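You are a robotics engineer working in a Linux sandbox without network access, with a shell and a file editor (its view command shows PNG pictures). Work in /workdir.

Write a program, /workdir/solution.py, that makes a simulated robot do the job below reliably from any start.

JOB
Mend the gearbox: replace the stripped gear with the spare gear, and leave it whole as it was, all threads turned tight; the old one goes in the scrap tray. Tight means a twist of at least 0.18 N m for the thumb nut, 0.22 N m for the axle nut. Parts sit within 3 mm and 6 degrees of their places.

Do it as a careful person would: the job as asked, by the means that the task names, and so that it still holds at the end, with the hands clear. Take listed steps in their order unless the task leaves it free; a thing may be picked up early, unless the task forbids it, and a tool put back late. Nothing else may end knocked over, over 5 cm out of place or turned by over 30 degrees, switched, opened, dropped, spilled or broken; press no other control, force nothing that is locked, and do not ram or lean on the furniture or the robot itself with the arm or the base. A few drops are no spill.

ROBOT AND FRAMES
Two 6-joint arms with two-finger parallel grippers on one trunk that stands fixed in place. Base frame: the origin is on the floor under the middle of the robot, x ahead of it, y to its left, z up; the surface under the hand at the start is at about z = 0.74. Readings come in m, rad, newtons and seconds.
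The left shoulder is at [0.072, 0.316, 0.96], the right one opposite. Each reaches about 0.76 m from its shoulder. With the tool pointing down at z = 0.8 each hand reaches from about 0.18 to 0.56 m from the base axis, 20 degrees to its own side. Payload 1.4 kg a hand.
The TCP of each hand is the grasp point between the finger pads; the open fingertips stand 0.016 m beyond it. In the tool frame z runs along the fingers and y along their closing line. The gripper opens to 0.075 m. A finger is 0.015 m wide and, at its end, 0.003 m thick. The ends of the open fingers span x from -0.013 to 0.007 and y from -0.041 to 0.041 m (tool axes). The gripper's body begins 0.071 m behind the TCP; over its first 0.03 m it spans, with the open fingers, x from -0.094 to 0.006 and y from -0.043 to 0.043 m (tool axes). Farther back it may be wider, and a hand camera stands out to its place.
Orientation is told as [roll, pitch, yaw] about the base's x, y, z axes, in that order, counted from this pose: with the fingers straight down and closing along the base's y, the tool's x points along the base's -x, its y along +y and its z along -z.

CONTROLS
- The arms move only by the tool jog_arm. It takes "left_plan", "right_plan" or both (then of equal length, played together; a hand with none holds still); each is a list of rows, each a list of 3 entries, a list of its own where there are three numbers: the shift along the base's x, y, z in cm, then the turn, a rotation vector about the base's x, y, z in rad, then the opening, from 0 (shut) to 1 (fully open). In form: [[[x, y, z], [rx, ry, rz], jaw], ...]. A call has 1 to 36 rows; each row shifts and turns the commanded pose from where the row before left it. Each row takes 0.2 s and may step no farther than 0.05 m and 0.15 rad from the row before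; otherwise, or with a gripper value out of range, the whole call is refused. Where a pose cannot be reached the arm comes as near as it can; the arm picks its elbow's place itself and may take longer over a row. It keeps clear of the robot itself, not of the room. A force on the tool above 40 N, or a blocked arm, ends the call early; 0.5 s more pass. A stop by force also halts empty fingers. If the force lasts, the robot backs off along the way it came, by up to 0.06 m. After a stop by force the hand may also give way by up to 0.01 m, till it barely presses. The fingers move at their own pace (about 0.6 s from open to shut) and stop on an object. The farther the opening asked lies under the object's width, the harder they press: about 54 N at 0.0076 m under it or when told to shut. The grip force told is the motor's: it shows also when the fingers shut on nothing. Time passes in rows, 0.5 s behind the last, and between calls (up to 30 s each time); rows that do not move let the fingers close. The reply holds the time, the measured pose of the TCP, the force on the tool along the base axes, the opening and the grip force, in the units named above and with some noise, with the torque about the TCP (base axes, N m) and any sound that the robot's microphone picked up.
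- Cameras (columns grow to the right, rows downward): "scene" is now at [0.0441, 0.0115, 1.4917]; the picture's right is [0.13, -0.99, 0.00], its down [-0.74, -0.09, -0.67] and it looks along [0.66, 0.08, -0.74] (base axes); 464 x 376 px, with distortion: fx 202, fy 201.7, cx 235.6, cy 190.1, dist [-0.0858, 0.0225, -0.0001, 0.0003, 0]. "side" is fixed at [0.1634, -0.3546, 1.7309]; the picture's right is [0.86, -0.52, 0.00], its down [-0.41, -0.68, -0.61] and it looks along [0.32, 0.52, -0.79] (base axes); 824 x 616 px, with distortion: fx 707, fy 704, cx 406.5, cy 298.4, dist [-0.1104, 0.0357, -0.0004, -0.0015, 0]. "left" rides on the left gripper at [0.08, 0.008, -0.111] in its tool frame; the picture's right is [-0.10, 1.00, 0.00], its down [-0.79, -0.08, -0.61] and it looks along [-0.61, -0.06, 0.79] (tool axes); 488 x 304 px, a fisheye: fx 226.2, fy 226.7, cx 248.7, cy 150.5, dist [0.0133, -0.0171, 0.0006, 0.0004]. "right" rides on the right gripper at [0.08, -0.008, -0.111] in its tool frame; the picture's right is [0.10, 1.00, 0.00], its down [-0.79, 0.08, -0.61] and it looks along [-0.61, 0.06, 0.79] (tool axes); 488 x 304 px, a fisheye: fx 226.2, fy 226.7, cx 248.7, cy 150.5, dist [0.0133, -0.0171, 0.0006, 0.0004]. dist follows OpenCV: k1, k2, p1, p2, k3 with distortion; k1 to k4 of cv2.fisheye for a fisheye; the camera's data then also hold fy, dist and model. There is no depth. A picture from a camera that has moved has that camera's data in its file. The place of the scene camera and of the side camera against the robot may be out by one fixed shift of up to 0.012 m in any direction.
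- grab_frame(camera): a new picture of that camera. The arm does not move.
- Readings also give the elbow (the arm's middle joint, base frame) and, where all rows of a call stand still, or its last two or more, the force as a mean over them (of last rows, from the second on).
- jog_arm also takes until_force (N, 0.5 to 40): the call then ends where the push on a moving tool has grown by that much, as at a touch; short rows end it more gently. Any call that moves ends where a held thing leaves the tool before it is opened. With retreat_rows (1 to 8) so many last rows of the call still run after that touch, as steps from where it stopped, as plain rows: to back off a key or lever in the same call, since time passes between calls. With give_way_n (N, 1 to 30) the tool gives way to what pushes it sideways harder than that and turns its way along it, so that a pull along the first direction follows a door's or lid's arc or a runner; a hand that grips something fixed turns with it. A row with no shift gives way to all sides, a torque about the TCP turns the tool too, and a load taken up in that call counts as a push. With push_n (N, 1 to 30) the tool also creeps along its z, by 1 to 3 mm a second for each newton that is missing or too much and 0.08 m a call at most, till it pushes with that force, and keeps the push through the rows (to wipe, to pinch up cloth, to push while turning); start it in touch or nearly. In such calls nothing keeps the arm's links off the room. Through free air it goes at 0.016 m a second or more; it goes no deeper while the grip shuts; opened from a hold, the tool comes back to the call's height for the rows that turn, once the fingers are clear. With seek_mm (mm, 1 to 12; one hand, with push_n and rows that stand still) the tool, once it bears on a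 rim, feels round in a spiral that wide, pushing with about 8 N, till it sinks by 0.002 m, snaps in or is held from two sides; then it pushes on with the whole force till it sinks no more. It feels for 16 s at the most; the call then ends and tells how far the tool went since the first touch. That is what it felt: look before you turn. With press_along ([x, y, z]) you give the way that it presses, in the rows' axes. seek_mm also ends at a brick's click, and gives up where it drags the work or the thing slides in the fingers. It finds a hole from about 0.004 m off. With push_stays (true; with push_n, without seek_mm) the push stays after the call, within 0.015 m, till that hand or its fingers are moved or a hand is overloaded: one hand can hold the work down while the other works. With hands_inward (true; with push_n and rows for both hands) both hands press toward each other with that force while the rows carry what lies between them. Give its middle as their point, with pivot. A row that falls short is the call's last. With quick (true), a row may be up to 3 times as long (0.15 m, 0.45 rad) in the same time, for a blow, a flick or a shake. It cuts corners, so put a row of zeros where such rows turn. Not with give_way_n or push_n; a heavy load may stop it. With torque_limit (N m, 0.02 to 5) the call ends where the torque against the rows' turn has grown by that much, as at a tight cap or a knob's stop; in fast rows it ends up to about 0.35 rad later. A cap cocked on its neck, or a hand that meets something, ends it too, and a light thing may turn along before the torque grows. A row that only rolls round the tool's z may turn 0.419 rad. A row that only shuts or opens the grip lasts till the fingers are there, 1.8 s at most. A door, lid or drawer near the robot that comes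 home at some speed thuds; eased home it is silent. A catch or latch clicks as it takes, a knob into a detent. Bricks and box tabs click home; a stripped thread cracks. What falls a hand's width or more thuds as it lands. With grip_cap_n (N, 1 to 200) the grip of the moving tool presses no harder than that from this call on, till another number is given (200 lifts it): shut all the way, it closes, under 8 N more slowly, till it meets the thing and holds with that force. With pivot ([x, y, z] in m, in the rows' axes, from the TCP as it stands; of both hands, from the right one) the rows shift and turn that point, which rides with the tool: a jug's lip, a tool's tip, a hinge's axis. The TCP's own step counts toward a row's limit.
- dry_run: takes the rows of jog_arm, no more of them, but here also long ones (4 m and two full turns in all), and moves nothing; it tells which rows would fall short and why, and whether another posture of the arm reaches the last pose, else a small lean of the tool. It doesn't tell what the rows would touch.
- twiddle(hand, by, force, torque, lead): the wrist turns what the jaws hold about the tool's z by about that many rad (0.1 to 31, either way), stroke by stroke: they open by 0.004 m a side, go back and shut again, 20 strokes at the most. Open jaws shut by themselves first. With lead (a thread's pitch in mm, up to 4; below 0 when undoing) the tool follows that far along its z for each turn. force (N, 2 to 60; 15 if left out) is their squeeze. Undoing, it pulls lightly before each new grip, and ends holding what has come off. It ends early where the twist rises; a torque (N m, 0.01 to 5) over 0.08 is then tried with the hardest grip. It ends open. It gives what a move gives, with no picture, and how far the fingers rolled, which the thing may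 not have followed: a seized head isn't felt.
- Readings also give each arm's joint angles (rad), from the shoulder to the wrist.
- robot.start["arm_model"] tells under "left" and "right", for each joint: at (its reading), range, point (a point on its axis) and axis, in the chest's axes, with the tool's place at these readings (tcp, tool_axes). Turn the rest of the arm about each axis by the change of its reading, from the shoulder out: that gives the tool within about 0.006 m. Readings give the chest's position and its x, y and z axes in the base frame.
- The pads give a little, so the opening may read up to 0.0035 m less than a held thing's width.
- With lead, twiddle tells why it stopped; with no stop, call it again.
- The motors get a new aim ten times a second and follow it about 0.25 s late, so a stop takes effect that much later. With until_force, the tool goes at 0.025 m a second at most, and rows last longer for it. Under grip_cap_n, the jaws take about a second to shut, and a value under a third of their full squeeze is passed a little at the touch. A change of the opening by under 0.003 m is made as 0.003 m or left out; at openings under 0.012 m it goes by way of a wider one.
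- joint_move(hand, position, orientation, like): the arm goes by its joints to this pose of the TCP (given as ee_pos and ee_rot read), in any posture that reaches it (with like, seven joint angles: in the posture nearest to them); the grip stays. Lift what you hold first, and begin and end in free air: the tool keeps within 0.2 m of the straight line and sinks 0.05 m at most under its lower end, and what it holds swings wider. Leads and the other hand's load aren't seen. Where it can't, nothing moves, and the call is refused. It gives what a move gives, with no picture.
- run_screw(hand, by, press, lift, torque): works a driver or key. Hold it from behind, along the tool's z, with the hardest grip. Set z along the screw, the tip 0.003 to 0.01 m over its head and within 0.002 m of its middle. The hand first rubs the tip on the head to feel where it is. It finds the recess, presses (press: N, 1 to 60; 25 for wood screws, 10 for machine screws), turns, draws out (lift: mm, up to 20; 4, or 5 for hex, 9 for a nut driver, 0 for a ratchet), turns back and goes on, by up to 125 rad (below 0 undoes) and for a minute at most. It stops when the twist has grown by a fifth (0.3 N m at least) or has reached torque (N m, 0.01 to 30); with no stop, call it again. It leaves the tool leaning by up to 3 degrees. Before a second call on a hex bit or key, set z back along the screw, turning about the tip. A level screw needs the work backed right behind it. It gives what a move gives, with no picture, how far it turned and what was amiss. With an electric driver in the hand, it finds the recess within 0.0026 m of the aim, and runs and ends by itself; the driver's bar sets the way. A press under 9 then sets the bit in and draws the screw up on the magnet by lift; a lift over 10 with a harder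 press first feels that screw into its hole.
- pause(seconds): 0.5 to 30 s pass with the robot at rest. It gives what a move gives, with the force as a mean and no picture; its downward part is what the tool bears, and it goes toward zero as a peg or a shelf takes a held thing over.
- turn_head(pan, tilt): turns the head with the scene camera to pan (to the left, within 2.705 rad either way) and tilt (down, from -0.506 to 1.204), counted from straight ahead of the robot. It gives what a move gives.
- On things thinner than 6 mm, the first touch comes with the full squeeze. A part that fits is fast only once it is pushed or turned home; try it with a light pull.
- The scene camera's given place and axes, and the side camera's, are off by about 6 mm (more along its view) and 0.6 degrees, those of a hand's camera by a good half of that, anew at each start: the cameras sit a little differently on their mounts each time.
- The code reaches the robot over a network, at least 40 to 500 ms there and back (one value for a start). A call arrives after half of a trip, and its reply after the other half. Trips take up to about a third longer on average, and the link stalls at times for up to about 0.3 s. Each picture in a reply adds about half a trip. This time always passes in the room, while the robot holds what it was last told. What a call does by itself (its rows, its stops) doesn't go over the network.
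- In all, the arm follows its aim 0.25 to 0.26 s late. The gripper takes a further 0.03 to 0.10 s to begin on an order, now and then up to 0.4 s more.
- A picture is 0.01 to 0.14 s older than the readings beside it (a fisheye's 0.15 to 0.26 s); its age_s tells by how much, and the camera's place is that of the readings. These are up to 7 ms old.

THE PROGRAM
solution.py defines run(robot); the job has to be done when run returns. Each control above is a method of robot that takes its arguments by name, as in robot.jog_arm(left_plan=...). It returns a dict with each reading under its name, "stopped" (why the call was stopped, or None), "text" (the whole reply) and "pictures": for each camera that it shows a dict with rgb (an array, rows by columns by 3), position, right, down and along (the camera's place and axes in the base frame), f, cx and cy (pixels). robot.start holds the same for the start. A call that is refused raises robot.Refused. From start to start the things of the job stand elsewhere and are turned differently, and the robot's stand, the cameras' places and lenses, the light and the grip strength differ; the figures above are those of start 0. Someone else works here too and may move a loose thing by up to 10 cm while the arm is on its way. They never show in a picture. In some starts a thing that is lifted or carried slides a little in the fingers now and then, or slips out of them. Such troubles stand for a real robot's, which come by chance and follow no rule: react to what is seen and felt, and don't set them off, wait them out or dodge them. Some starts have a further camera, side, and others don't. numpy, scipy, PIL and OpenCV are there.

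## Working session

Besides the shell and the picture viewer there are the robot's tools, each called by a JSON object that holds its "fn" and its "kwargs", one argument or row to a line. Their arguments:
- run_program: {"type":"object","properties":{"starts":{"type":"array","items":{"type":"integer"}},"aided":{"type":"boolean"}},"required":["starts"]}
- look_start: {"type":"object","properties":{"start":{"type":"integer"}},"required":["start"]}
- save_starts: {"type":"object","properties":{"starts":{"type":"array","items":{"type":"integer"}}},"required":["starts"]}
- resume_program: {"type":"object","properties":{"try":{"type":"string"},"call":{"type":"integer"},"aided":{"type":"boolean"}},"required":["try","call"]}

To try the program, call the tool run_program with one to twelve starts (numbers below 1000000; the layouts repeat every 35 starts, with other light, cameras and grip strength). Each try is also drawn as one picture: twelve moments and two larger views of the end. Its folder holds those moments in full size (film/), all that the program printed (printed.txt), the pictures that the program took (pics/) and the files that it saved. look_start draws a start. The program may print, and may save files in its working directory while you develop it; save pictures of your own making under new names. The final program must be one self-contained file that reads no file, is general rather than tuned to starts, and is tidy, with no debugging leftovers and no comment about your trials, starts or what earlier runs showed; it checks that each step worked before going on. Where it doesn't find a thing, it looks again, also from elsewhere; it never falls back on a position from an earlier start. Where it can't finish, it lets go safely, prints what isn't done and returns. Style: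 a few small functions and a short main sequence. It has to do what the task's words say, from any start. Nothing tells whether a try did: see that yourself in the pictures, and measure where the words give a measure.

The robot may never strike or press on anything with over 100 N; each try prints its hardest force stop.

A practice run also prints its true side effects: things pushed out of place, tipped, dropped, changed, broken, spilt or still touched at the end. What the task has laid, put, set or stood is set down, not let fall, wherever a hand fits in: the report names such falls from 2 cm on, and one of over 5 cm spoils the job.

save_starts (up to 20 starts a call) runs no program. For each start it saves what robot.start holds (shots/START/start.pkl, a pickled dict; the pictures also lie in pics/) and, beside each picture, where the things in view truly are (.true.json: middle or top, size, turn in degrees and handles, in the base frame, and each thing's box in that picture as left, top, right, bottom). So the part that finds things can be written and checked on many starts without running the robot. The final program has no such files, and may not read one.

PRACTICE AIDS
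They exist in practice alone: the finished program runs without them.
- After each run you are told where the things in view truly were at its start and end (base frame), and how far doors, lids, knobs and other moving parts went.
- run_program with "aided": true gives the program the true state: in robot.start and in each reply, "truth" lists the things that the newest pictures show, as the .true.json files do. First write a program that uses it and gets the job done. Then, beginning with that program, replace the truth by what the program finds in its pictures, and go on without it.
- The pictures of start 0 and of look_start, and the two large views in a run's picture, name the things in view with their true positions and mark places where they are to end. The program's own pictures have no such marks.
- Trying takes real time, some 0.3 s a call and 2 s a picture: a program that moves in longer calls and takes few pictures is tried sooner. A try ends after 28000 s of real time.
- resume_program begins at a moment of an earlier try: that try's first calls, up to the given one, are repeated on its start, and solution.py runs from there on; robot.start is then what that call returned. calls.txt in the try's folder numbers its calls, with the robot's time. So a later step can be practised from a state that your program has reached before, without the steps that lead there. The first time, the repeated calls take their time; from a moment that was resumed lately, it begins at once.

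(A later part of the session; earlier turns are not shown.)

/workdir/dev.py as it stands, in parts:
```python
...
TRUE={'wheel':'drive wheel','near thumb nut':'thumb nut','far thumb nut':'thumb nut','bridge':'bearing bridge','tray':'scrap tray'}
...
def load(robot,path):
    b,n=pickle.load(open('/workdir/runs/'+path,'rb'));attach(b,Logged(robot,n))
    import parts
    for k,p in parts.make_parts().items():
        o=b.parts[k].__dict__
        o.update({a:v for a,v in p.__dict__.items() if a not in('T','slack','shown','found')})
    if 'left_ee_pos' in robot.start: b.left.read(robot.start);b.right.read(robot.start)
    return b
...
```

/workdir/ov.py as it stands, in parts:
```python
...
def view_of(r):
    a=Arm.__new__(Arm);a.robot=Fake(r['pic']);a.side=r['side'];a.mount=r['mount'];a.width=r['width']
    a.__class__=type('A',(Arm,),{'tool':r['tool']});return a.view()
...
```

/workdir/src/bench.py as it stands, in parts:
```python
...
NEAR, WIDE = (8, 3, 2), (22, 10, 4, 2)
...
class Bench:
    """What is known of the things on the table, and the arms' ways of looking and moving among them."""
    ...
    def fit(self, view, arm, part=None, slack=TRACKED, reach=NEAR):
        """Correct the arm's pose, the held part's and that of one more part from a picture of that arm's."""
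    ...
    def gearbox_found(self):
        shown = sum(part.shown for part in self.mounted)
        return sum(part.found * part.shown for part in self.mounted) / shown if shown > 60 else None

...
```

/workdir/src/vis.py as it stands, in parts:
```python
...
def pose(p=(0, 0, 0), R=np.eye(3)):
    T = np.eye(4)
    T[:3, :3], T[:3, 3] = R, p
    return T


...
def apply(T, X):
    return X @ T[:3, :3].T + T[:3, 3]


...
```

```bash
cd /workdir; cat > tmp/replay3.py <<'E'
"""replay3.py run n,n: refit from several offsets"""
import sys,pickle,glob,time;sys.path.insert(0,'/workdir');sys.path.insert(0,'/workdir/src')
from ov import *
from dev import TRUE
np.set_printoptions(precision=1,suppress=True,linewidth=200)
d=glob.glob(f'/workdir/runs/{sys.argv[1]}*')[0];log,views=pickle.load(open(d+'/log.pkl','rb'));s=int(d.split('start')[1])
H={'wheel':18.25,'bridge':5,'output gear':38.6,'spare gear':14.4,'stripped gear':14.4,'spacer':4.5,'axle nut':9.4,'near thumb nut':7.5,'far thumb nut':7.5}
def terr(r,name,T):
    c=apply(T,np.array([0,0,H[name]/1e3]));t=[np.array(t['centre']) for t in r['truth'] or [] if t['name']==TRUE.get(name,name) and 'centre' in t]
    return min([(c-x)*1e3 for x in t],key=norm) if t else None
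class Rb: start=pickle.load(open(f'/workdir/shots/{s%35}/start.pkl','rb'))
b=Bench(Rb);a=b.left
import bench as B
if 'fix' in sys.argv: B.ON_SEAT=B.ON_SEAT*0
for r in views:
    if str(r['n']) not in sys.argv[2].split(','): continue
    v=view_of(r);out=[]
    e0=terr(r,r['held'],r['poses'][r['held']])
    for off in(-8,-5,-2.5,0,2.5,5,8):
        for n,T in r['poses'].items(): b.parts[n].T=T
        b.mounted=[b.parts[n] for n in r['mounted']];b.held=b.parts[r['held']];b.parked=[]
        a.reading,a.error,a.mount,a.width=pose([0,(off-e0[1])/1e3,0])@r['tool'],np.zeros(6),r['mount'],r['width']
        b.in_hand=inv(r['tool'])@b.held.T
        b.fit(v,a,reach=(3,2) if 'short' in sys.argv else NEAR);out.append('%4.1f>%4.1f (%.3f)'%(off,terr(r,r['held'],b.held.T)[1],b.gearbox_found() or 0))
    print(r['n'],r['held'],*out,'shown %d'%sum(p.shown for p in b.mounted))
E
for m in "" fix "fix short"; do echo "== $m"; python3 tmp/replay3.py 026_start36 440,498,500,509,1209,1211,1218,1228 $m; python3 tmp/replay3.py 026_start41 405,432,443,716,718,725 $m; done
```

```text
== 
440 output gear -8.0>-2.9 (0.728) -5.0>-1.8 (0.730) -2.5>-0.7 (0.732)  0.0> 0.2 (0.732)  2.5> 0.9 (0.734)  5.0> 1.7 (0.735)  8.0> 2.8 (0.733) shown 250
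498 bridge -8.0>-5.8 (0.785) -5.0>-3.7 (0.795) -2.5>-2.6 (0.795)  0.0> 0.6 (0.738)  2.5> 2.4 (0.789)  5.0> 3.5 (0.773)  8.0> 5.0 (0.765) shown 68
500 bridge -8.0>-7.5 (0.000) -5.0>-4.4 (0.000) -2.5>-3.0 (0.000)  0.0> 0.2 (0.000)  2.5> 2.5 (0.000)  5.0> 4.8 (0.000)  8.0> 7.3 (0.000) shown 50
509 bridge -8.0>-9.3 (0.441) -5.0>-5.7 (0.569) -2.5>-3.3 (0.578)  0.0>-2.2 (0.545)  2.5> 2.2 (0.451)  5.0> 2.3 (0.452)  8.0> 8.5 (0.346) shown 183
1209 wheel -8.0>-5.9 (0.621) -5.0>-4.9 (0.608) -2.5>-1.6 (0.598)  0.0> 1.6 (0.613)  2.5> 2.1 (0.611)  5.0> 2.7 (0.607)  8.0> 5.3 (0.527) shown 197
1211 wheel -8.0>-7.1 (0.631) -5.0>-5.0 (0.600) -2.5>-2.3 (0.629)  0.0> 2.3 (0.625)  2.5> 2.9 (0.630)  5.0> 3.3 (0.630)  8.0> 9.1 (0.526) shown 186
1218 wheel -8.0>-6.6 (0.630) -5.0>-5.5 (0.624) -2.5> 0.1 (0.627)  0.0> 0.5 (0.643)  2.5> 1.3 (0.653)  5.0> 1.8 (0.641)  8.0> 9.0 (0.530) shown 203
1228 wheel -8.0>-6.8 (0.649) -5.0>-6.2 (0.638) -2.5>-2.5 (0.614)  0.0> 0.8 (0.646)  2.5> 1.4 (0.639)  5.0> 1.7 (0.638)  8.0> 5.5 (0.552) shown 187
405 output gear -8.0>-7.0 (0.477) -5.0>-3.7 (0.574) -2.5> 0.9 (0.711)  0.0> 1.6 (0.713)  2.5> 2.3 (0.711)  5.0> 3.0 (0.711)  8.0> 3.8 (0.710) shown 246
432 bridge -8.0>-8.4 (0.000) -5.0>-3.5 (0.000) -2.5>-2.3 (0.000)  0.0>-1.1 (0.000)  2.5> 0.1 (0.000)  5.0> 5.0 (0.000)  8.0> 6.8 (0.000) shown 54
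443 bridge -8.0>-5.7 (0.538) -5.0>-5.9 (0.541) -2.5>-5.7 (0.539)  0.0> 1.1 (0.513)  2.5> 4.2 (0.467)  5.0> 4.3 (0.464)  8.0> 9.2 (0.335) shown 177
716 wheel -8.0>-4.6 (0.627) -5.0>-4.0 (0.614) -2.5>-2.0 (0.618)  0.0> 1.4 (0.614)  2.5> 1.9 (0.608)  5.0> 2.5 (0.573)  8.0> 7.4 (0.547) shown 179
718 wheel -8.0>-7.1 (0.617) -5.0>-0.8 (0.624) -2.5> 0.6 (0.633)  0.0> 1.0 (0.641)  2.5> 1.5 (0.631)  5.0> 4.4 (0.573)  8.0> 7.6 (0.546) shown 206
725 wheel -8.0>-8.7 (0.628) -5.0>-7.6 (0.619) -2.5>-0.5 (0.606)  0.0>-0.3 (0.608)  2.5> 0.1 (0.604)  5.0> 0.7 (0.616)  8.0> 9.9 (0.487) shown 192
== fix
440 output gear -8.0>-2.8 (0.730) -5.0>-1.7 (0.731) -2.5>-0.7 (0.732)  0.0> 0.2 (0.733)  2.5> 1.0 (0.735)  5.0> 1.7 (0.735)  8.0> 2.7 (0.732) shown 250
498 bridge -8.0>-5.0 (0.784) -5.0>-4.2 (0.785) -2.5>-3.6 (0.786)  0.0>-0.2 (0.723)  2.5> 3.4 (0.767)  5.0> 4.1 (0.762)  8.0> 4.9 (0.763) shown 68
500 bridge -8.0>-7.3 (0.000) -5.0>-4.4 (0.000) -2.5>-3.2 (0.000)  0.0> 0.2 (0.000)  2.5> 2.5 (0.000)  5.0> 4.9 (0.000)  8.0> 7.1 (0.000) shown 49
509 bridge -8.0>-6.4 (0.458) -5.0>-6.6 (0.537) -2.5>-3.0 (0.540)  0.0>-2.3 (0.546)  2.5> 2.3 (0.451)  5.0> 2.4 (0.451)  8.0> 9.1 (0.342) shown 179
1209 wheel -8.0>-5.7 (0.613) -5.0>-4.9 (0.602) -2.5>-1.6 (0.584)  0.0> 1.5 (0.588)  2.5> 2.3 (0.586)  5.0> 2.7 (0.581)  8.0> 7.2 (0.507) shown 194
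1211 wheel -8.0>-7.1 (0.631) -5.0>-5.6 (0.630) -2.5> 0.9 (0.606)  0.0> 2.5 (0.621)  2.5> 2.6 (0.620)  5.0> 3.3 (0.629)  8.0> 8.7 (0.515) shown 188
1218 wheel -8.0>-6.7 (0.623) -5.0>-6.0 (0.620) -2.5>-0.0 (0.632)  0.0> 0.5 (0.627)  2.5> 1.3 (0.631)  5.0> 1.5 (0.623)  8.0> 8.9 (0.535) shown 203
1228 wheel -8.0>-6.8 (0.647) -5.0>-6.2 (0.648) -2.5>-5.8 (0.646)  0.0> 0.9 (0.630)  2.5> 1.4 (0.627)  5.0> 1.8 (0.625)  8.0> 3.3 (0.606) shown 179
405 output gear -8.0>-7.0 (0.476) -5.0> 0.2 (0.699) -2.5> 1.0 (0.699)  0.0> 1.8 (0.700)  2.5> 2.5 (0.700)  5.0> 3.1 (0.700)  8.0> 4.0 (0.700) shown 246
432 bridge -8.0>-9.1 (0.000) -5.0>-2.7 (0.000) -2.5>-2.0 (0.000)  0.0>-1.3 (0.000)  2.5>-0.6 (0.000)  5.0> 5.6 (0.000)  8.0> 6.6 (0.000) shown 54
443 bridge -8.0>-5.2 (0.535) -5.0>-5.4 (0.540) -2.5>-5.2 (0.541)  0.0> 1.0 (0.516)  2.5> 3.7 (0.461)  5.0> 4.0 (0.466)  8.0> 7.6 (0.329) shown 178
716 wheel -8.0>-6.5 (0.618) -5.0>-4.4 (0.604) -2.5>-3.1 (0.601)  0.0>-1.6 (0.602)  2.5> 1.5 (0.592)  5.0> 5.7 (0.543)  8.0> 6.3 (0.539) shown 180
718 wheel -8.0>-7.1 (0.626) -5.0>-6.4 (0.620) -2.5> 0.6 (0.643)  0.0> 1.0 (0.644)  2.5> 1.4 (0.644)  5.0> 4.3 (0.564)  8.0> 7.9 (0.549) shown 205
725 wheel -8.0>-8.5 (0.617) -5.0>-7.6 (0.611) -2.5>-0.5 (0.599)  0.0>-0.2 (0.606)  2.5> 0.2 (0.608)  5.0> 0.7 (0.614)  8.0> 8.4 (0.502) shown 188
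== fix short
440 output gear -8.0>-7.7 (0.494) -5.0>-3.2 (0.607) -2.5>-0.8 (0.726)  0.0> 0.1 (0.733)  2.5> 1.0 (0.734)  5.0> 5.0 (0.503)  8.0> 7.6 (0.484) shown 227
498 bridge -8.0>-8.0 (0.714) -5.0>-4.2 (0.787) -2.5>-3.6 (0.786)  0.0>-0.2 (0.725)  2.5> 3.4 (0.762)  5.0> 4.1 (0.764)  8.0> 7.5 (0.708) shown 69
500 bridge -8.0>-7.6 (0.000) -5.0>-4.4 (0.000) -2.5>-3.2 (0.000)  0.0> 0.2 (0.000)  2.5> 2.6 (0.000)  5.0> 4.9 (0.000)  8.0> 7.2 (0.000) shown 49
509 bridge -8.0>-9.0 (0.426) -5.0>-6.4 (0.544) -2.5>-3.0 (0.545)  0.0>-0.0 (0.465)  2.5> 2.3 (0.449)  5.0> 5.9 (0.334)  8.0> 8.1 (0.347) shown 181
1209 wheel -8.0>-5.9 (0.601) -5.0>-4.8 (0.609) -2.5>-1.6 (0.587)  0.0> 1.3 (0.589)  2.5> 2.2 (0.585)  5.0> 2.7 (0.581)  8.0> 7.1 (0.508) shown 192
1211 wheel -8.0>-7.1 (0.627) -5.0>-5.4 (0.626) -2.5>-0.0 (0.606)  0.0> 2.3 (0.608)  2.5> 2.8 (0.626)  5.0> 3.1 (0.626)  8.0> 8.6 (0.516) shown 189
1218 wheel -8.0>-6.7 (0.625) -5.0>-6.0 (0.622) -2.5> 0.3 (0.600)  0.0> 0.5 (0.626)  2.5> 1.2 (0.631)  5.0> 2.2 (0.606)  8.0> 8.7 (0.529) shown 197
1228 wheel -8.0>-6.8 (0.647) -5.0>-6.2 (0.650) -2.5> 0.6 (0.621)  0.0> 0.7 (0.635)  2.5> 1.4 (0.632)  5.0> 2.6 (0.611)  8.0> 8.1 (0.522) shown 192
405 output gear -8.0>-7.0 (0.475) -5.0>-5.8 (0.476) -2.5> 0.8 (0.679)  0.0> 1.7 (0.700)  2.5> 2.5 (0.701)  5.0> 3.0 (0.698)  8.0> 9.1 (0.499) shown 224
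432 bridge -8.0>-9.1 (0.000) -5.0>-2.7 (0.000) -2.5>-2.0 (0.000)  0.0>-1.3 (0.000)  2.5> 2.1 (0.000)  5.0> 5.6 (0.000)  8.0> 6.6 (0.000) shown 54
443 bridge -8.0>-8.3 (0.400) -5.0>-5.0 (0.535) -2.5>-4.1 (0.546)  0.0>-0.5 (0.454)  2.5> 3.5 (0.456)  5.0> 4.8 (0.363)  8.0> 8.1 (0.329) shown 179
716 wheel -8.0>-6.4 (0.616) -5.0>-4.5 (0.602) -2.5>-3.2 (0.601)  0.0>-0.9 (0.606)  2.5> 1.7 (0.591)  5.0> 5.7 (0.551)  8.0> 5.8 (0.553) shown 180
718 wheel -8.0>-7.2 (0.621) -5.0>-6.5 (0.631) -2.5> 0.4 (0.635)  0.0> 0.9 (0.640)  2.5> 1.5 (0.629)  5.0> 4.4 (0.555)  8.0> 8.0 (0.549) shown 205
725 wheel -8.0>-8.5 (0.627) -5.0>-6.9 (0.586) -2.5>-0.5 (0.605)  0.0>-0.1 (0.604)  2.5> 0.2 (0.614)  5.0> 3.2 (0.512)  8.0> 8.5 (0.502) shown 188
```

```bash
cd /workdir; wc -l src/*.py; ls tmp runs | head -120
```

```text
  230 src/arm.py
  164 src/bench.py
  576 src/job.py
   78 src/parts.py
  394 src/vis.py
 1442 total
runs:
003_start0
004_start0
005_start0
005_start7
006_start0
007_start3
008_start25
008_start3
009_start0
010_start0
011_start0
012_start0
013_start0
014_start0
015_start0
016_start0
017_start0
018_start0
019_start0
020_start0
021_start0
022_start0
023_start0
024_start0
025_start36
025_start39
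025_start44
026_start35
026_start36
026_start39
026_start41
026_start44
026_start60
027_start35

tmp:
P1.pkl
P2.pkl
a.png
all_scene0.png
all_scene1.png
all_side0.png
all_side1.png
b.png
fric.pkl
fric.py
fric2.py
fric3.py
harness_full.py
items.pkl
replay.py
replay2.py
replay3.py
rows.pkl
tcal.py
tfind.py
tplan.py
treach.py
tspan.py
```

```bash
cd /workdir; cat src/vis.py src/parts.py
```

```text
from itertools import product

import cv2
import numpy as np
from scipy import ndimage
from scipy.spatial.transform import Rotation as Rot


# ---------------------------------------------------------------- poses

def rotation(vector):
    return cv2.Rodrigues(np.asarray(vector, float))[0]


def rotvec(R):
    return Rot.from_matrix(R).as_rotvec()


def pose(p=(0, 0, 0), R=np.eye(3)):
    T = np.eye(4)
    T[:3, :3], T[:3, 3] = R, p
    return T


def upright(p=(0, 0, 0), yaw=0.0):
    return pose(p, rotation([0, 0, yaw]))


def yaw_of(T):
    return np.arctan2(-T[0, 1], T[1, 1])


def apply(T, X):
    return X @ T[:3, :3].T + T[:3, 3]


def inv(T):
    return np.linalg.inv(T)


def norm(v):
    return np.linalg.norm(v, axis=-1)


def unit(v):
    return v / norm(v)[..., None]


def twist(d, pivot):
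    """The motion that shifts pivot by d[:3] and turns about it by d[3:]."""
    R = rotation(d[3:])
    return pose(pivot + d[:3] - R @ pivot, R)


def moved(T, d):
    return pose(T[:3, 3] + d[:3], rotation(d[3:]) @ T[:3, :3])


def difference(A, B):
    """The shift and turn that lead from pose B to pose A."""
    return np.r_[A[:3, 3] - B[:3, 3], rotvec(A[:3, :3] @ B[:3, :3].T)]


def raised(T, dz):
    return pose([0, 0, dz]) @ T


def wrapped(angle, period=2 * np.pi):
    return (angle + period / 2) % period - period / 2


def ramp(x, low, high):
    return np.clip((x - low) / (high - low), 0, 1)


# ---------------------------------------------------------------- pictures

TABLE_Z = 0.74
TABLE_RGB = np.array([105., 135., 155.])
TABLE, RED, YELLOW, BLUE, BLACK, METAL, WHITE, BROWN, BRASS, LIGHT, ANY = range(11)


def sample(image, uv):
    uv = uv.astype(np.float32)
    return cv2.remap(image, uv[..., 0], uv[..., 1], cv2.INTER_LINEAR, borderMode=cv2.BORDER_REPLICATE)


def table_colour(raw):
    px = cv2.GaussianBlur(raw, (0, 0), 2).reshape(-1, 3) + 1
    blue = np.log(px[:, 2] / px[:, 0])
    lit = px[:, 1] > 0.6 * np.percentile(px[:, 1], 75)
    top = np.percentile(blue[lit], 85)
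    return np.median(px[lit & (np.abs(blue - top) < 0.08)], 0)


def likeness(rgb):
    """How well each pixel fits each material, from 0 to 1."""
    r, g, b = np.log(np.moveaxis(np.maximum(rgb, 0), -1, 0) + 6)
    light, cool = np.exp(g), b - r
    red = ramp(r - g, 0.25, 0.55) * ramp(g - b, 0.7, 0.4)
    yellow = ramp(g - b, 0.3, 0.65) * ramp(r - g, 0.75, 0.5)
    blue = ramp(cool, 0.52, 0.75)
    table = ramp(cool, 0.12, 0.27) * ramp(cool, 0.68, 0.52) * ramp(light, 30, 60)
    plain = (1 - red) * (1 - yellow) * (1 - blue)
    black = ramp(light, 100, 65) * plain
    white = ramp(light, 40, 110) * ramp(cool, 0.3, 0.17) * plain
    brown = ramp(-cool, 0.1, 0.35) * (1 - red)
    brass = np.maximum(ramp(-cool, 0.05, 0.4) * ramp(r - g, 0.9, 0.55), 0.3 * black)
    metal, anything = 0.3 + 0.7 * plain, np.ones_like(r)
    return np.stack([table, red, yellow, blue, black, metal, white, brown, brass, 1 - black, anything], -1)


class View:
    """A picture, balanced on the table's colour, with its camera at pose T. free marks the usable pixels."""

    def __init__(self, pic):
        R = np.array([pic['right'], pic['down'], pic['along']]).T
        self.T = pose(pic['position'], Rot.from_matrix(R).as_matrix())
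        self.f, self.c = np.array([pic['f'], pic.get('fy', pic['f'])]), np.array([pic['cx'], pic['cy']])
        self.fisheye = pic.get('model') == 'fisheye'
        self.k = np.asarray(pic['dist'], float)[:4 if self.fisheye else 2]
        raw = pic['rgb'].astype(np.float32)
        self.size = np.array(raw.shape[1::-1])
        self.rgb = cv2.GaussianBlur((raw * (TABLE_RGB / table_colour(raw))).astype(np.float32), (0, 0), 0.6)
        self.dx, self.dy = (cv2.Scharr(self.rgb, cv2.CV_32F, *order) / 32 for order in ((1, 0), (0, 1)))
        self.likeness = likeness(self.rgb)
        v, u = np.indices(raw.shape[:2])
        lit = (cv2.GaussianBlur(raw.max(2), (0, 0), 2) > 8) | (np.hypot(u - self.c[0], v - self.c[1]) < 0.9 * self.f[0])
        self.free = cv2.erode(lit.astype(np.uint8), np.ones((9, 9), np.uint8))

    def bulge(self, a):
        return 1 + sum(k * np.minimum(a, 1.5) ** (2 * i + 2) for i, k in enumerate(self.k))

    def project(self, X):
        P = (X - self.T[:3, 3]) @ self.T[:3, :3]
        r = np.hypot(P[..., 0], P[..., 1]) + 1e-12
        a = np.arctan2(r, P[..., 2]) if self.fisheye else r / np.maximum(P[..., 2], 1e-3)
        return P[..., :2] * (a * self.bulge(a) / r)[..., None] * self.f + self.c

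    def rays(self, uv):
        m = (uv - self.c) / self.f
        a = d = norm(m) + 1e-12
        for _ in range(6):
            a = d / self.bulge(a)
        a = a if self.fisheye else np.arctan(a)
        return np.concatenate([m * (np.sin(a) / d)[..., None], np.cos(a)[..., None]], -1) @ self.T[:3, :3].T

    def pixels(self, uv):
        ij = np.clip(np.round(uv).astype(int), 0, self.size - 1)
        return ij[..., 1], ij[..., 0]

    def is_free(self, uv):
        return np.all((uv > 2) & (uv < self.size - 3), -1) & (self.free[self.pixels(uv)] > 0)


# ---------------------------------------------------------------- shapes

ANGLES = np.linspace(0, 2 * np.pi, 721)


def polar(radius):
    return np.c_[np.cos(ANGLES), np.sin(ANGLES)] * np.reshape(radius, (-1, 1))


def hexagon(flat):
    return flat / np.cos(wrapped(ANGLES, np.pi / 3))


def toothed(count, root, tip):
    return np.interp(np.abs(wrapped(ANGLES * count / (2 * np.pi), 1)), [0.115, 0.305], [tip, root])


def spaced(line, z, step):
    """Evenly spaced points along a level line at height z."""
    length = np.r_[0, np.cumsum(norm(np.diff(line, axis=0)))]
    even = np.linspace(0, length[-1], max(20, int(length[-1] / step)) + 1)
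    return np.c_[np.interp(even, length, line[:, 0]), np.interp(even, length, line[:, 1]), np.full(len(even), z)]


class Solid:
    """An upright box (size: a pair of half widths) or tube (size: its radius, or radii by angle), given in mm.

    edges names those that show well: top, bottom, sides and the rim of the hole."""

    def __init__(self, material, size, z0, z1, edges='tbs', x=0.0, y=0.0, yaw=0.0, bore=0.0):
        self.material, self.edges, self.T = material, edges, upright([x / 1e3, y / 1e3, 0], yaw)
        self.z, self.bore, self.size = np.array([z0, z1]) / 1e3, bore / 1e3, np.array(size) / 1e3
        self.is_box, self.is_round = self.size.size == 2, self.size.size == 1
        self.outline = self.size * [[1, 1], [-1, 1], [-1, -1], [1, -1], [1, 1]] if self.is_box else polar(self.size)
        self.radius = norm(self.outline).max()
        step = 0.002 if self.is_box or self.is_round else 0.0012
        self.rims = [spaced(self.outline, z, step) for z, key in zip(self.z, 'bt') if key in edges]
        self.rims += [spaced(polar(self.bore), self.z[1], step)] if 'h' in edges else []

    def hit(self, o, d):
        """The distance along each ray from o to this solid, both in the solid's frame."""
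        d = np.where(np.abs(d) < 1e-9, 1e-9, d)
        near, far = np.sort((self.z[:, None] - o[2]) / d[:, 2], 0)
        if self.is_box:
            for i in (0, 1):
                a, b = np.sort((np.array([-1, 1])[:, None] * self.size[i] - o[i]) / d[:, i], 0)
                near, far = np.maximum(near, a), np.minimum(far, b)
        else:
            flat = d[:, 0] ** 2 + d[:, 1] ** 2
            mid = -(d[:, :2] @ o[:2]) / flat
            off = o[:2] @ o[:2] - mid ** 2 * flat
            outer, inner = (np.sqrt(np.maximum(r ** 2 - off, 0) / flat) for r in (self.radius, self.bore))
            near, far = np.maximum(near, mid - outer), np.minimum(far, mid + outer)
            near = np.where(np.abs(near - mid) < inner, mid + inner, near)
        near = np.where((near < far) & (near > 0), near, np.inf)
        if not self.is_box and not self.is_round:
            i = np.flatnonzero(np.isfinite(near))
            t = near[i] + (far[i] - near[i]) * np.linspace(0, 1, 10)[:, None] ** 2
            x, y = o[0] + t * d[i, 0], o[1] + t * d[i, 1]
            inside = np.hypot(x, y) < np.interp(np.arctan2(-y, -x) + np.pi, ANGLES, self.size)
            near[i] = np.where(inside, t, np.inf).min(0)
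        return near

    def lines(self, o):
        """Polylines along the edges that may show from o."""
        if 's' not in self.edges:
            return self.rims
        bearing = unit(self.outline - o[:2]) @ [-o[1], o[0]]
        levels = max(4, int(np.ptp(self.z) / 0.002))
        return self.rims + [np.linspace(np.r_[c, self.z[0]], np.r_[c, self.z[1]], levels)
                            for c in self.outline[[bearing.argmin(), bearing.argmax()]]]


def placed(parts):
    return [(solid, part.T @ solid.T) for part in parts for solid in part.solids]


def cast(parts, origin, rays):
    """The distance to, and the material of, the first solid along each ray."""
    depth, material = np.full(len(rays), np.inf), np.full(len(rays), TABLE)
    for solid, T in placed(parts):
        to = apply(T, np.array([0, 0, solid.z.mean()])) - origin
        close = np.flatnonzero((rays @ to) ** 2 > to @ to - solid.radius ** 2 - np.ptp(solid.z) ** 2 / 4)
        if len(close):
            t = solid.hit((origin - T[:3, 3]) @ T[:3, :3], rays[close] @ T[:3, :3])
            material[close[t < depth[close]]] = solid.material
            depth[close] = np.minimum(depth[close], t)
    return depth, material


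# ---------------------------------------------------------------- laying shapes on a picture's edges

def normals(view, X, along):
    """Normals of edge points in the picture, and how many pixels of edge each point stands for."""
    tangent = (view.project(X + 0.05 * along) - view.project(X)) * 20
    return unit(tangent[:, ::-1] * [-1, 1] + 1e-9), norm(tangent)


def visible_edges(view, parts, others):
    """The parts' edge points that show: places, normals, materials either side, weights and owners."""
    eye = view.T[:3, 3]
    lines = [(i, apply(T, line)) for i, part in enumerate(parts) for solid, T in placed([part])
             for line in solid.lines((eye - T[:3, 3]) @ T[:3, :3])]
    X, along = np.vstack([(l[1:] + l[:-1]) / 2 for _, l in lines]), np.vstack([np.diff(l, axis=0) for _, l in lines])
    owner = np.concatenate([np.full(len(l) - 1, i) for i, l in lines])
    uv, (normal, length) = view.project(X), normals(view, X, along)
    i = np.flatnonzero(view.is_free(uv + 2 * normal) & view.is_free(uv - 2 * normal))
    i = i[cast(parts + others, eye, unit(X[i] - eye))[0] > norm(X[i] - eye) - 0.0012]
    sides = np.array([cast(parts + others, eye, view.rays(uv[i] + s * normal[i]))[1] for s in (-1.8, 1.8)])
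    weight = np.minimum(length[i] / 2.5, 1) * np.where(sides[0] == sides[1], 0.4, 1)
    return X[i], normal[i], sides, weight, owner[i]


def find_edges(view, X, normal, sides, reach):
    """The best few edges in the picture across each point: their offsets in pixels, and their scores."""
    s = np.arange(-reach - 2, reach + 2.1, 0.5)
    grid = view.project(X)[:, None] + s[None, :, None] * normal[:, None]
    dx, dy = sample(view.dx, grid), sample(view.dy, grid)
    across = norm(dx * normal[:, :1, None] + dy * normal[:, 1:, None])
    total = np.sqrt((dx ** 2 + dy ** 2).sum(2)) + 1e-3
    free = view.is_free(grid)
    fit = [view.likeness[(*view.pixels(grid), material[:, None])] * free for material in sides]
    here = across[:, 4:-4]
    score = (here >= across[:, 3:-5]) * (here > across[:, 5:-3]) * ramp(here, 2, 14) * (across / total)[:, 4:-4] ** 4
    score *= (0.05 + fit[0][:, :-8]) * (0.05 + fit[1][:, 8:]) * free[:, 4:-4]
    before, after = across[:, 2:-6], across[:, 6:-2]
    offset = s[4:-4] + np.clip(0.5 * (after - before) / np.maximum(2 * here - before - after, 1e-3), -0.5, 0.5)
    best = np.argsort(-score, 1)[:, :4]
    return np.take_along_axis(offset, best, 1), np.take_along_axis(score, best, 1)


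def jacobian(view, X, normal, pivot):
    uv = view.project(X)
    G = np.stack([((view.project(X + 1e-5 * e) - uv) * normal).sum(1) for e in np.eye(3)], 1) / 1e-5
    return np.hstack([G, np.cross(X - pivot, G)])


def match(offset, score, predicted, sigma):
    """How surely each point has an edge near its predicted offset, and where that is."""
    p = score * np.exp(-0.5 * ((offset - predicted[:, None]) / sigma) ** 2)
    total = p.sum(1) + 1e-12
    return total / (total + 0.1), (p * offset).sum(1) / total


def settle(J, edges, weight, slack, so_far, reach):
    """The step that lays the points on the edges found, trusting ever nearer ones only; and how surely each lies."""
    step = np.zeros(len(slack))
    for sigma in np.repeat(np.geomspace(reach / 2, 0.6, 6), 3):
        sure, target = match(*edges, J @ step, sigma)
        Jw = J.T * sure * weight / (sigma ** 2 + 1)
        step = np.linalg.solve(Jw @ J + np.diag(slack ** -2), Jw @ target - so_far / slack ** 2)
    return step, sure


def align(view, parts, others, pivot, slack, reach=(8, 3, 2), held=None):
    """Move the camera (about pivot) and the parts, each within its slack, till the parts' edges lie on the picture's.

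    Notes in each part how much of its edges should show and what share of these was found."""
    if not parts:
        return
    slack = np.concatenate([slack] + [part.slack for part in parts]) + 1e-6
    so_far = np.zeros(len(slack))
    for part in parts:
        part.shown = part.found = 0.0
    for r in reach:
        X, normal, sides, weight, owner = visible_edges(view, parts, others)
        if len(X) < 8:
            return
        J = np.zeros((len(X), 1 + len(parts), 6))
        J[:, 0] = -jacobian(view, X, normal, pivot) * np.array([part is not held for part in parts])[owner, None]
        J[range(len(X)), 1 + owner] = jacobian(view, X, normal, np.array([part.T[:3, 3] for part in parts])[owner])
        step, sure = settle(J.reshape(len(X), -1), find_edges(view, X, normal, sides, r), weight, slack, so_far, r)
        so_far += step
        shake = twist(step[:6], pivot)
        view.T = shake @ view.T
        for i, (part, d) in enumerate(zip(parts, step[6:].reshape(-1, 6))):
            part.T = shake @ moved(part.T, d) if part is held else moved(part.T, d)
            part.shown = weight[owner == i].sum()
            part.found = (sure * weight)[owner == i].sum() / (part.shown + 1)


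def agreement(view, part, others):
    """The share of a part's edges that the picture has where the part is thought to be."""
    X, normal, sides, weight, _ = visible_edges(view, [part], others)
    if len(X) < 8:
        return 0.0
    return match(*find_edges(view, X, normal, sides, 2), np.zeros(len(X)), 1.0)[0] @ weight / (weight.sum() + 1)


def find_turn(view, part, others):
    """Turn a part about its axis to where its teeth, lobes or holes fit the picture best."""
    step = np.pi if part.is_long else 0.0015 / part.radius
    start, turns, scores = part.T, wrapped(np.arange(0, part.period - 1e-6, step), part.period), []
    for turn in turns:
        part.T = start @ upright(yaw=turn)
        scores.append(agreement(view, part, others))
    part.T = start @ upright(yaw=turns[np.argmax(scores)]) if scores else start


# ---------------------------------------------------------------- finding things

STEP = 0.003


def square(half):
    n = int(half / STEP)
    return np.moveaxis(np.mgrid[-n:n + 1, -n:n + 1], 0, -1) * STEP


def footprint(part, yaw):
    """The part's materials as seen from above, the cells that show it, and a ring of cells around it."""
    gap = 0.003 + np.ptp(part.solids[0].z) / 2
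    cells, known = square(part.radius + gap + 0.012), part.T
    part.T = upright(yaw=yaw)
    rays = unit(np.insert(cells.reshape(-1, 2), 2, -10.0, 1))
    material = cast([part], np.array([0, 0, 10.0]), rays)[1].reshape(cells.shape[:2])
    part.T, away = known, ndimage.distance_transform_edt(~ndimage.binary_fill_holes(material != TABLE)) * STEP
    return material, material != TABLE, (away > gap) & (away < gap + 0.01)


def likely_poses(view, part, centre, span, backdrop=TABLE):
    """Scores and upright poses, level with centre and within span of it, where the picture looks most like the part."""
    middle = part.solids[0].z.mean() + 0.003
    grid = np.insert(square(span + part.radius), 2, middle, 2) + centre
    uv = view.project(grid)
    free = view.is_free(uv).astype(np.float32)
    like = view.likeness[view.pixels(uv)] * free[..., None]
    like[..., 1:ANY] *= 1 - like[..., :1]
    total = lambda image, cells: cv2.filter2D(image, -1, cells.astype(np.float32), borderType=cv2.BORDER_CONSTANT)
    yaws, scores = np.arange(16 if part.is_long else 1) * np.pi / 16, []
    for yaw in yaws:
        material, inside, ring = footprint(part, yaw)
        fit = sum(total(like[..., m], material == m) for m in np.unique(material[inside]))
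        around = total(like[..., backdrop], ring) / (total(free, ring) * 0.8 + ring.sum() * 0.2)
        scores.append(fit / (total(free, inside) * 0.6 + inside.sum() * 0.4) * around ** 2)
    best, turn = np.max(scores, 0), yaws[np.argmax(scores, 0)]
    peaks = np.argwhere((best == ndimage.maximum_filter(best, 15)) & (best > 0.12))
    peaks = sorted(map(tuple, peaks), key=lambda ij: -best[ij])[:3]
    return [(best[ij], upright(grid[ij] - [0, 0, middle], turn[ij])) for ij in peaks]
from vis import *


# ---------------------------------------------------------------- the things of the job (sizes in mm)

class Part:
    """A rigid thing. T is its pose, slack how far that may be out, period the turn after which it looks the same.

    seat is its place in the gearbox (y, z, yaw in degrees); grip is how it is held there: the height of the TCP
    over its foot, its width between the fingers, the opening to come with and the hand's yaw in degrees.
    clear is the height of the pin it goes over; mesh names the part that sets its turn, with the ratio;
    thread is a nut's pitch, its length of thread and the span of yaws, in degrees, that leave the hand room."""

    def __init__(self, name, solids, period=0, seat=(0, 0, 0), grip=(0, 0, 0, 0), clear=0, mesh=None, thread=(0, 0, 0, 0)):
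        self.name, self.solids, self.period = name, solids, np.radians(period)
        self.seat = upright([0, seat[0] / 1e3, seat[1] / 1e3], np.radians(seat[2]))
        self.grip_z, self.width, self.opening = np.array(grip[:3]) / 1e3
        self.hand_yaw, self.clear = np.radians(grip[3]), clear / 1e3
        self.mesh, self.pitch, self.run, self.sweep = mesh, thread[0] / 1e3, thread[1] / 1e3, thread[2:]
        self.radius = max(solid.radius + norm(solid.T[:3, 3]) for solid in solids)
        self.is_long = period >= 180
        self.T, self.slack, self.shown, self.found = None, np.zeros(6), 0.0, 0.0


PIN_Y, PINION_Y, STUDS_Y, BRIDGE_Y = -42.9, -83.2, (47.7, -113.0), -32.6


def frame_solids():
    """What never comes off, with the origin on the table under the axle."""
    solids = [Solid(METAL, (36.9, 93.9), 22, 28.9, 't', y=-32.5),
              Solid(BRASS, 10.8, 28.9, 48), Solid(METAL, 5.85, 48, 132.7), Solid(METAL, 3.75, 132.7, 152.4, 'ts'),
              Solid(BRASS, 9, 28.9, 31, 'tb', y=PIN_Y), Solid(METAL, 3.65, 31, 71.1, y=PIN_Y)]
    for foot, leg, screw in ((-131.8, -121, -136.7), (66.3, 56, 71.4)):
        solids += [Solid(BLACK, (34.7, 15), 0, 1.6, 't', y=foot), Solid(BLACK, (34.7, 5), 0, 22, '', y=leg)]
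        solids += [Solid(METAL, 3.7, 2, 3, 't', x, screw) for x in (-21.8, 21.8)]
    for y in STUDS_Y:
        solids += [Solid(BRASS, hexagon(6.26), 28.9, 64, y=y, yaw=0.54), Solid(METAL, 2.9, 64, 84, 'ts', y=y)]
    return solids


def gear(name, material):
    return Part(name, [Solid(material, toothed(20, 22.3, 27.3), 0, 11.5, 't'),
                       Solid(material, toothed(10, 9.55, 14.6), 11.5, 28.7, 'th', bore=4.2)],
                36, (PIN_Y, 32, -90), (32, 27, 48, -54), 71, ('pinion', -12 / 20))


def thumb_nut(name, y, sweep):
    return Part(name, [Solid(BRASS, 13.06, 4.7, 15, 'tbsh', bore=3.1), Solid(BRASS, 7, 0, 4.7, '')],
                0, (y, 74, 0), (20, 25, 41, 0), 84, thread=(1, 6.2, *sweep))


def make_parts():
    holes = [Solid(ANY, r, 10, 10.05, 't', y=y - BRIDGE_Y)
             for r, y in ((13.7, 0), (4.9, PIN_Y), (3.3, STUDS_Y[0]), (3.3, STUDS_Y[1]))]
    spokes = [Solid(YELLOW, (2.8, 44.8), 4, 20.4, 't', yaw=k * np.pi / 3) for k in range(3)]
    rounded = (np.abs(polar(1) / [65, 55]) ** 11).sum(1) ** (-1 / 11)
    parts = [
        Part('frame', frame_solids()),
        Part('pinion', [Solid(BRASS, toothed(12, 12, 16.7), 0, 11.9, 't'), Solid(METAL, 3.6, 11.9, 12.4, 't')],
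             30, (PINION_Y, 32, 15)),
        gear('stripped gear', BROWN),
        gear('spare gear', WHITE),
        Part('output gear', [Solid(METAL, toothed(24, 27, 31.8), 0, 10.6, 't', yaw=np.pi / 24),
                             Solid(BLACK, 12.74, 10.6, 48),
                             Solid(BLACK, hexagon(9.36), 48, 77.1, 'tsh', yaw=np.pi / 2, bore=6.5)],
             60, (0, 48, 0), (44, 24.5, 45, 90), 152.4, ('spare gear', -10 / 24)),
        Part('bridge', [Solid(RED, (20.9, 94.2), 0.7, 10)] + holes, 360, (BRIDGE_Y, 64, 0), (17, 41, 62, -90), 152.4),
        thumb_nut('near thumb nut', STUDS_Y[1], (-100, 100)),
        thumb_nut('far thumb nut', STUDS_Y[0], (35, 115)),
        Part('wheel', [Solid(YELLOW, 48.9, 0, 24.4, 'th', bore=44.8), Solid(BLACK, 59.85, 6, 20.5, bore=48.9),
                       Solid(YELLOW, 18.8, 0, 36.5, 'ts'), Solid(ANY, hexagon(9.92), 36.5, 36.55, 't', yaw=np.pi / 2)]
             + spokes, 60, (0, 96, 0), (41, 37, 56, 90), 152.4, ('output gear', 1)),
        Part('spacer', [Solid(METAL, 14.78, 0, 9, 'tbsh', bore=4.76)], 0, (0, 133.3, 0), (18, 29, 50, 90), 152.4),
        Part('axle nut', [Solid(BLUE, 18 + 1.7 * np.cos(5 * ANGLES), 5.7, 18.7, 'tb'), Solid(BLUE, 10, 0, 5.7, ''),
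                          Solid(BRASS, 5.8, 0, 18.75, 'th', bore=4.2)],
             72, (0, 142, -18), (19, 36, 58, 0), 152.4, thread=(1.25, 7.7, -115, 115)),
        Part('tray', [Solid(RED, rounded, 0, 28)], 180)]
    return {part.name: part for part in parts}
```

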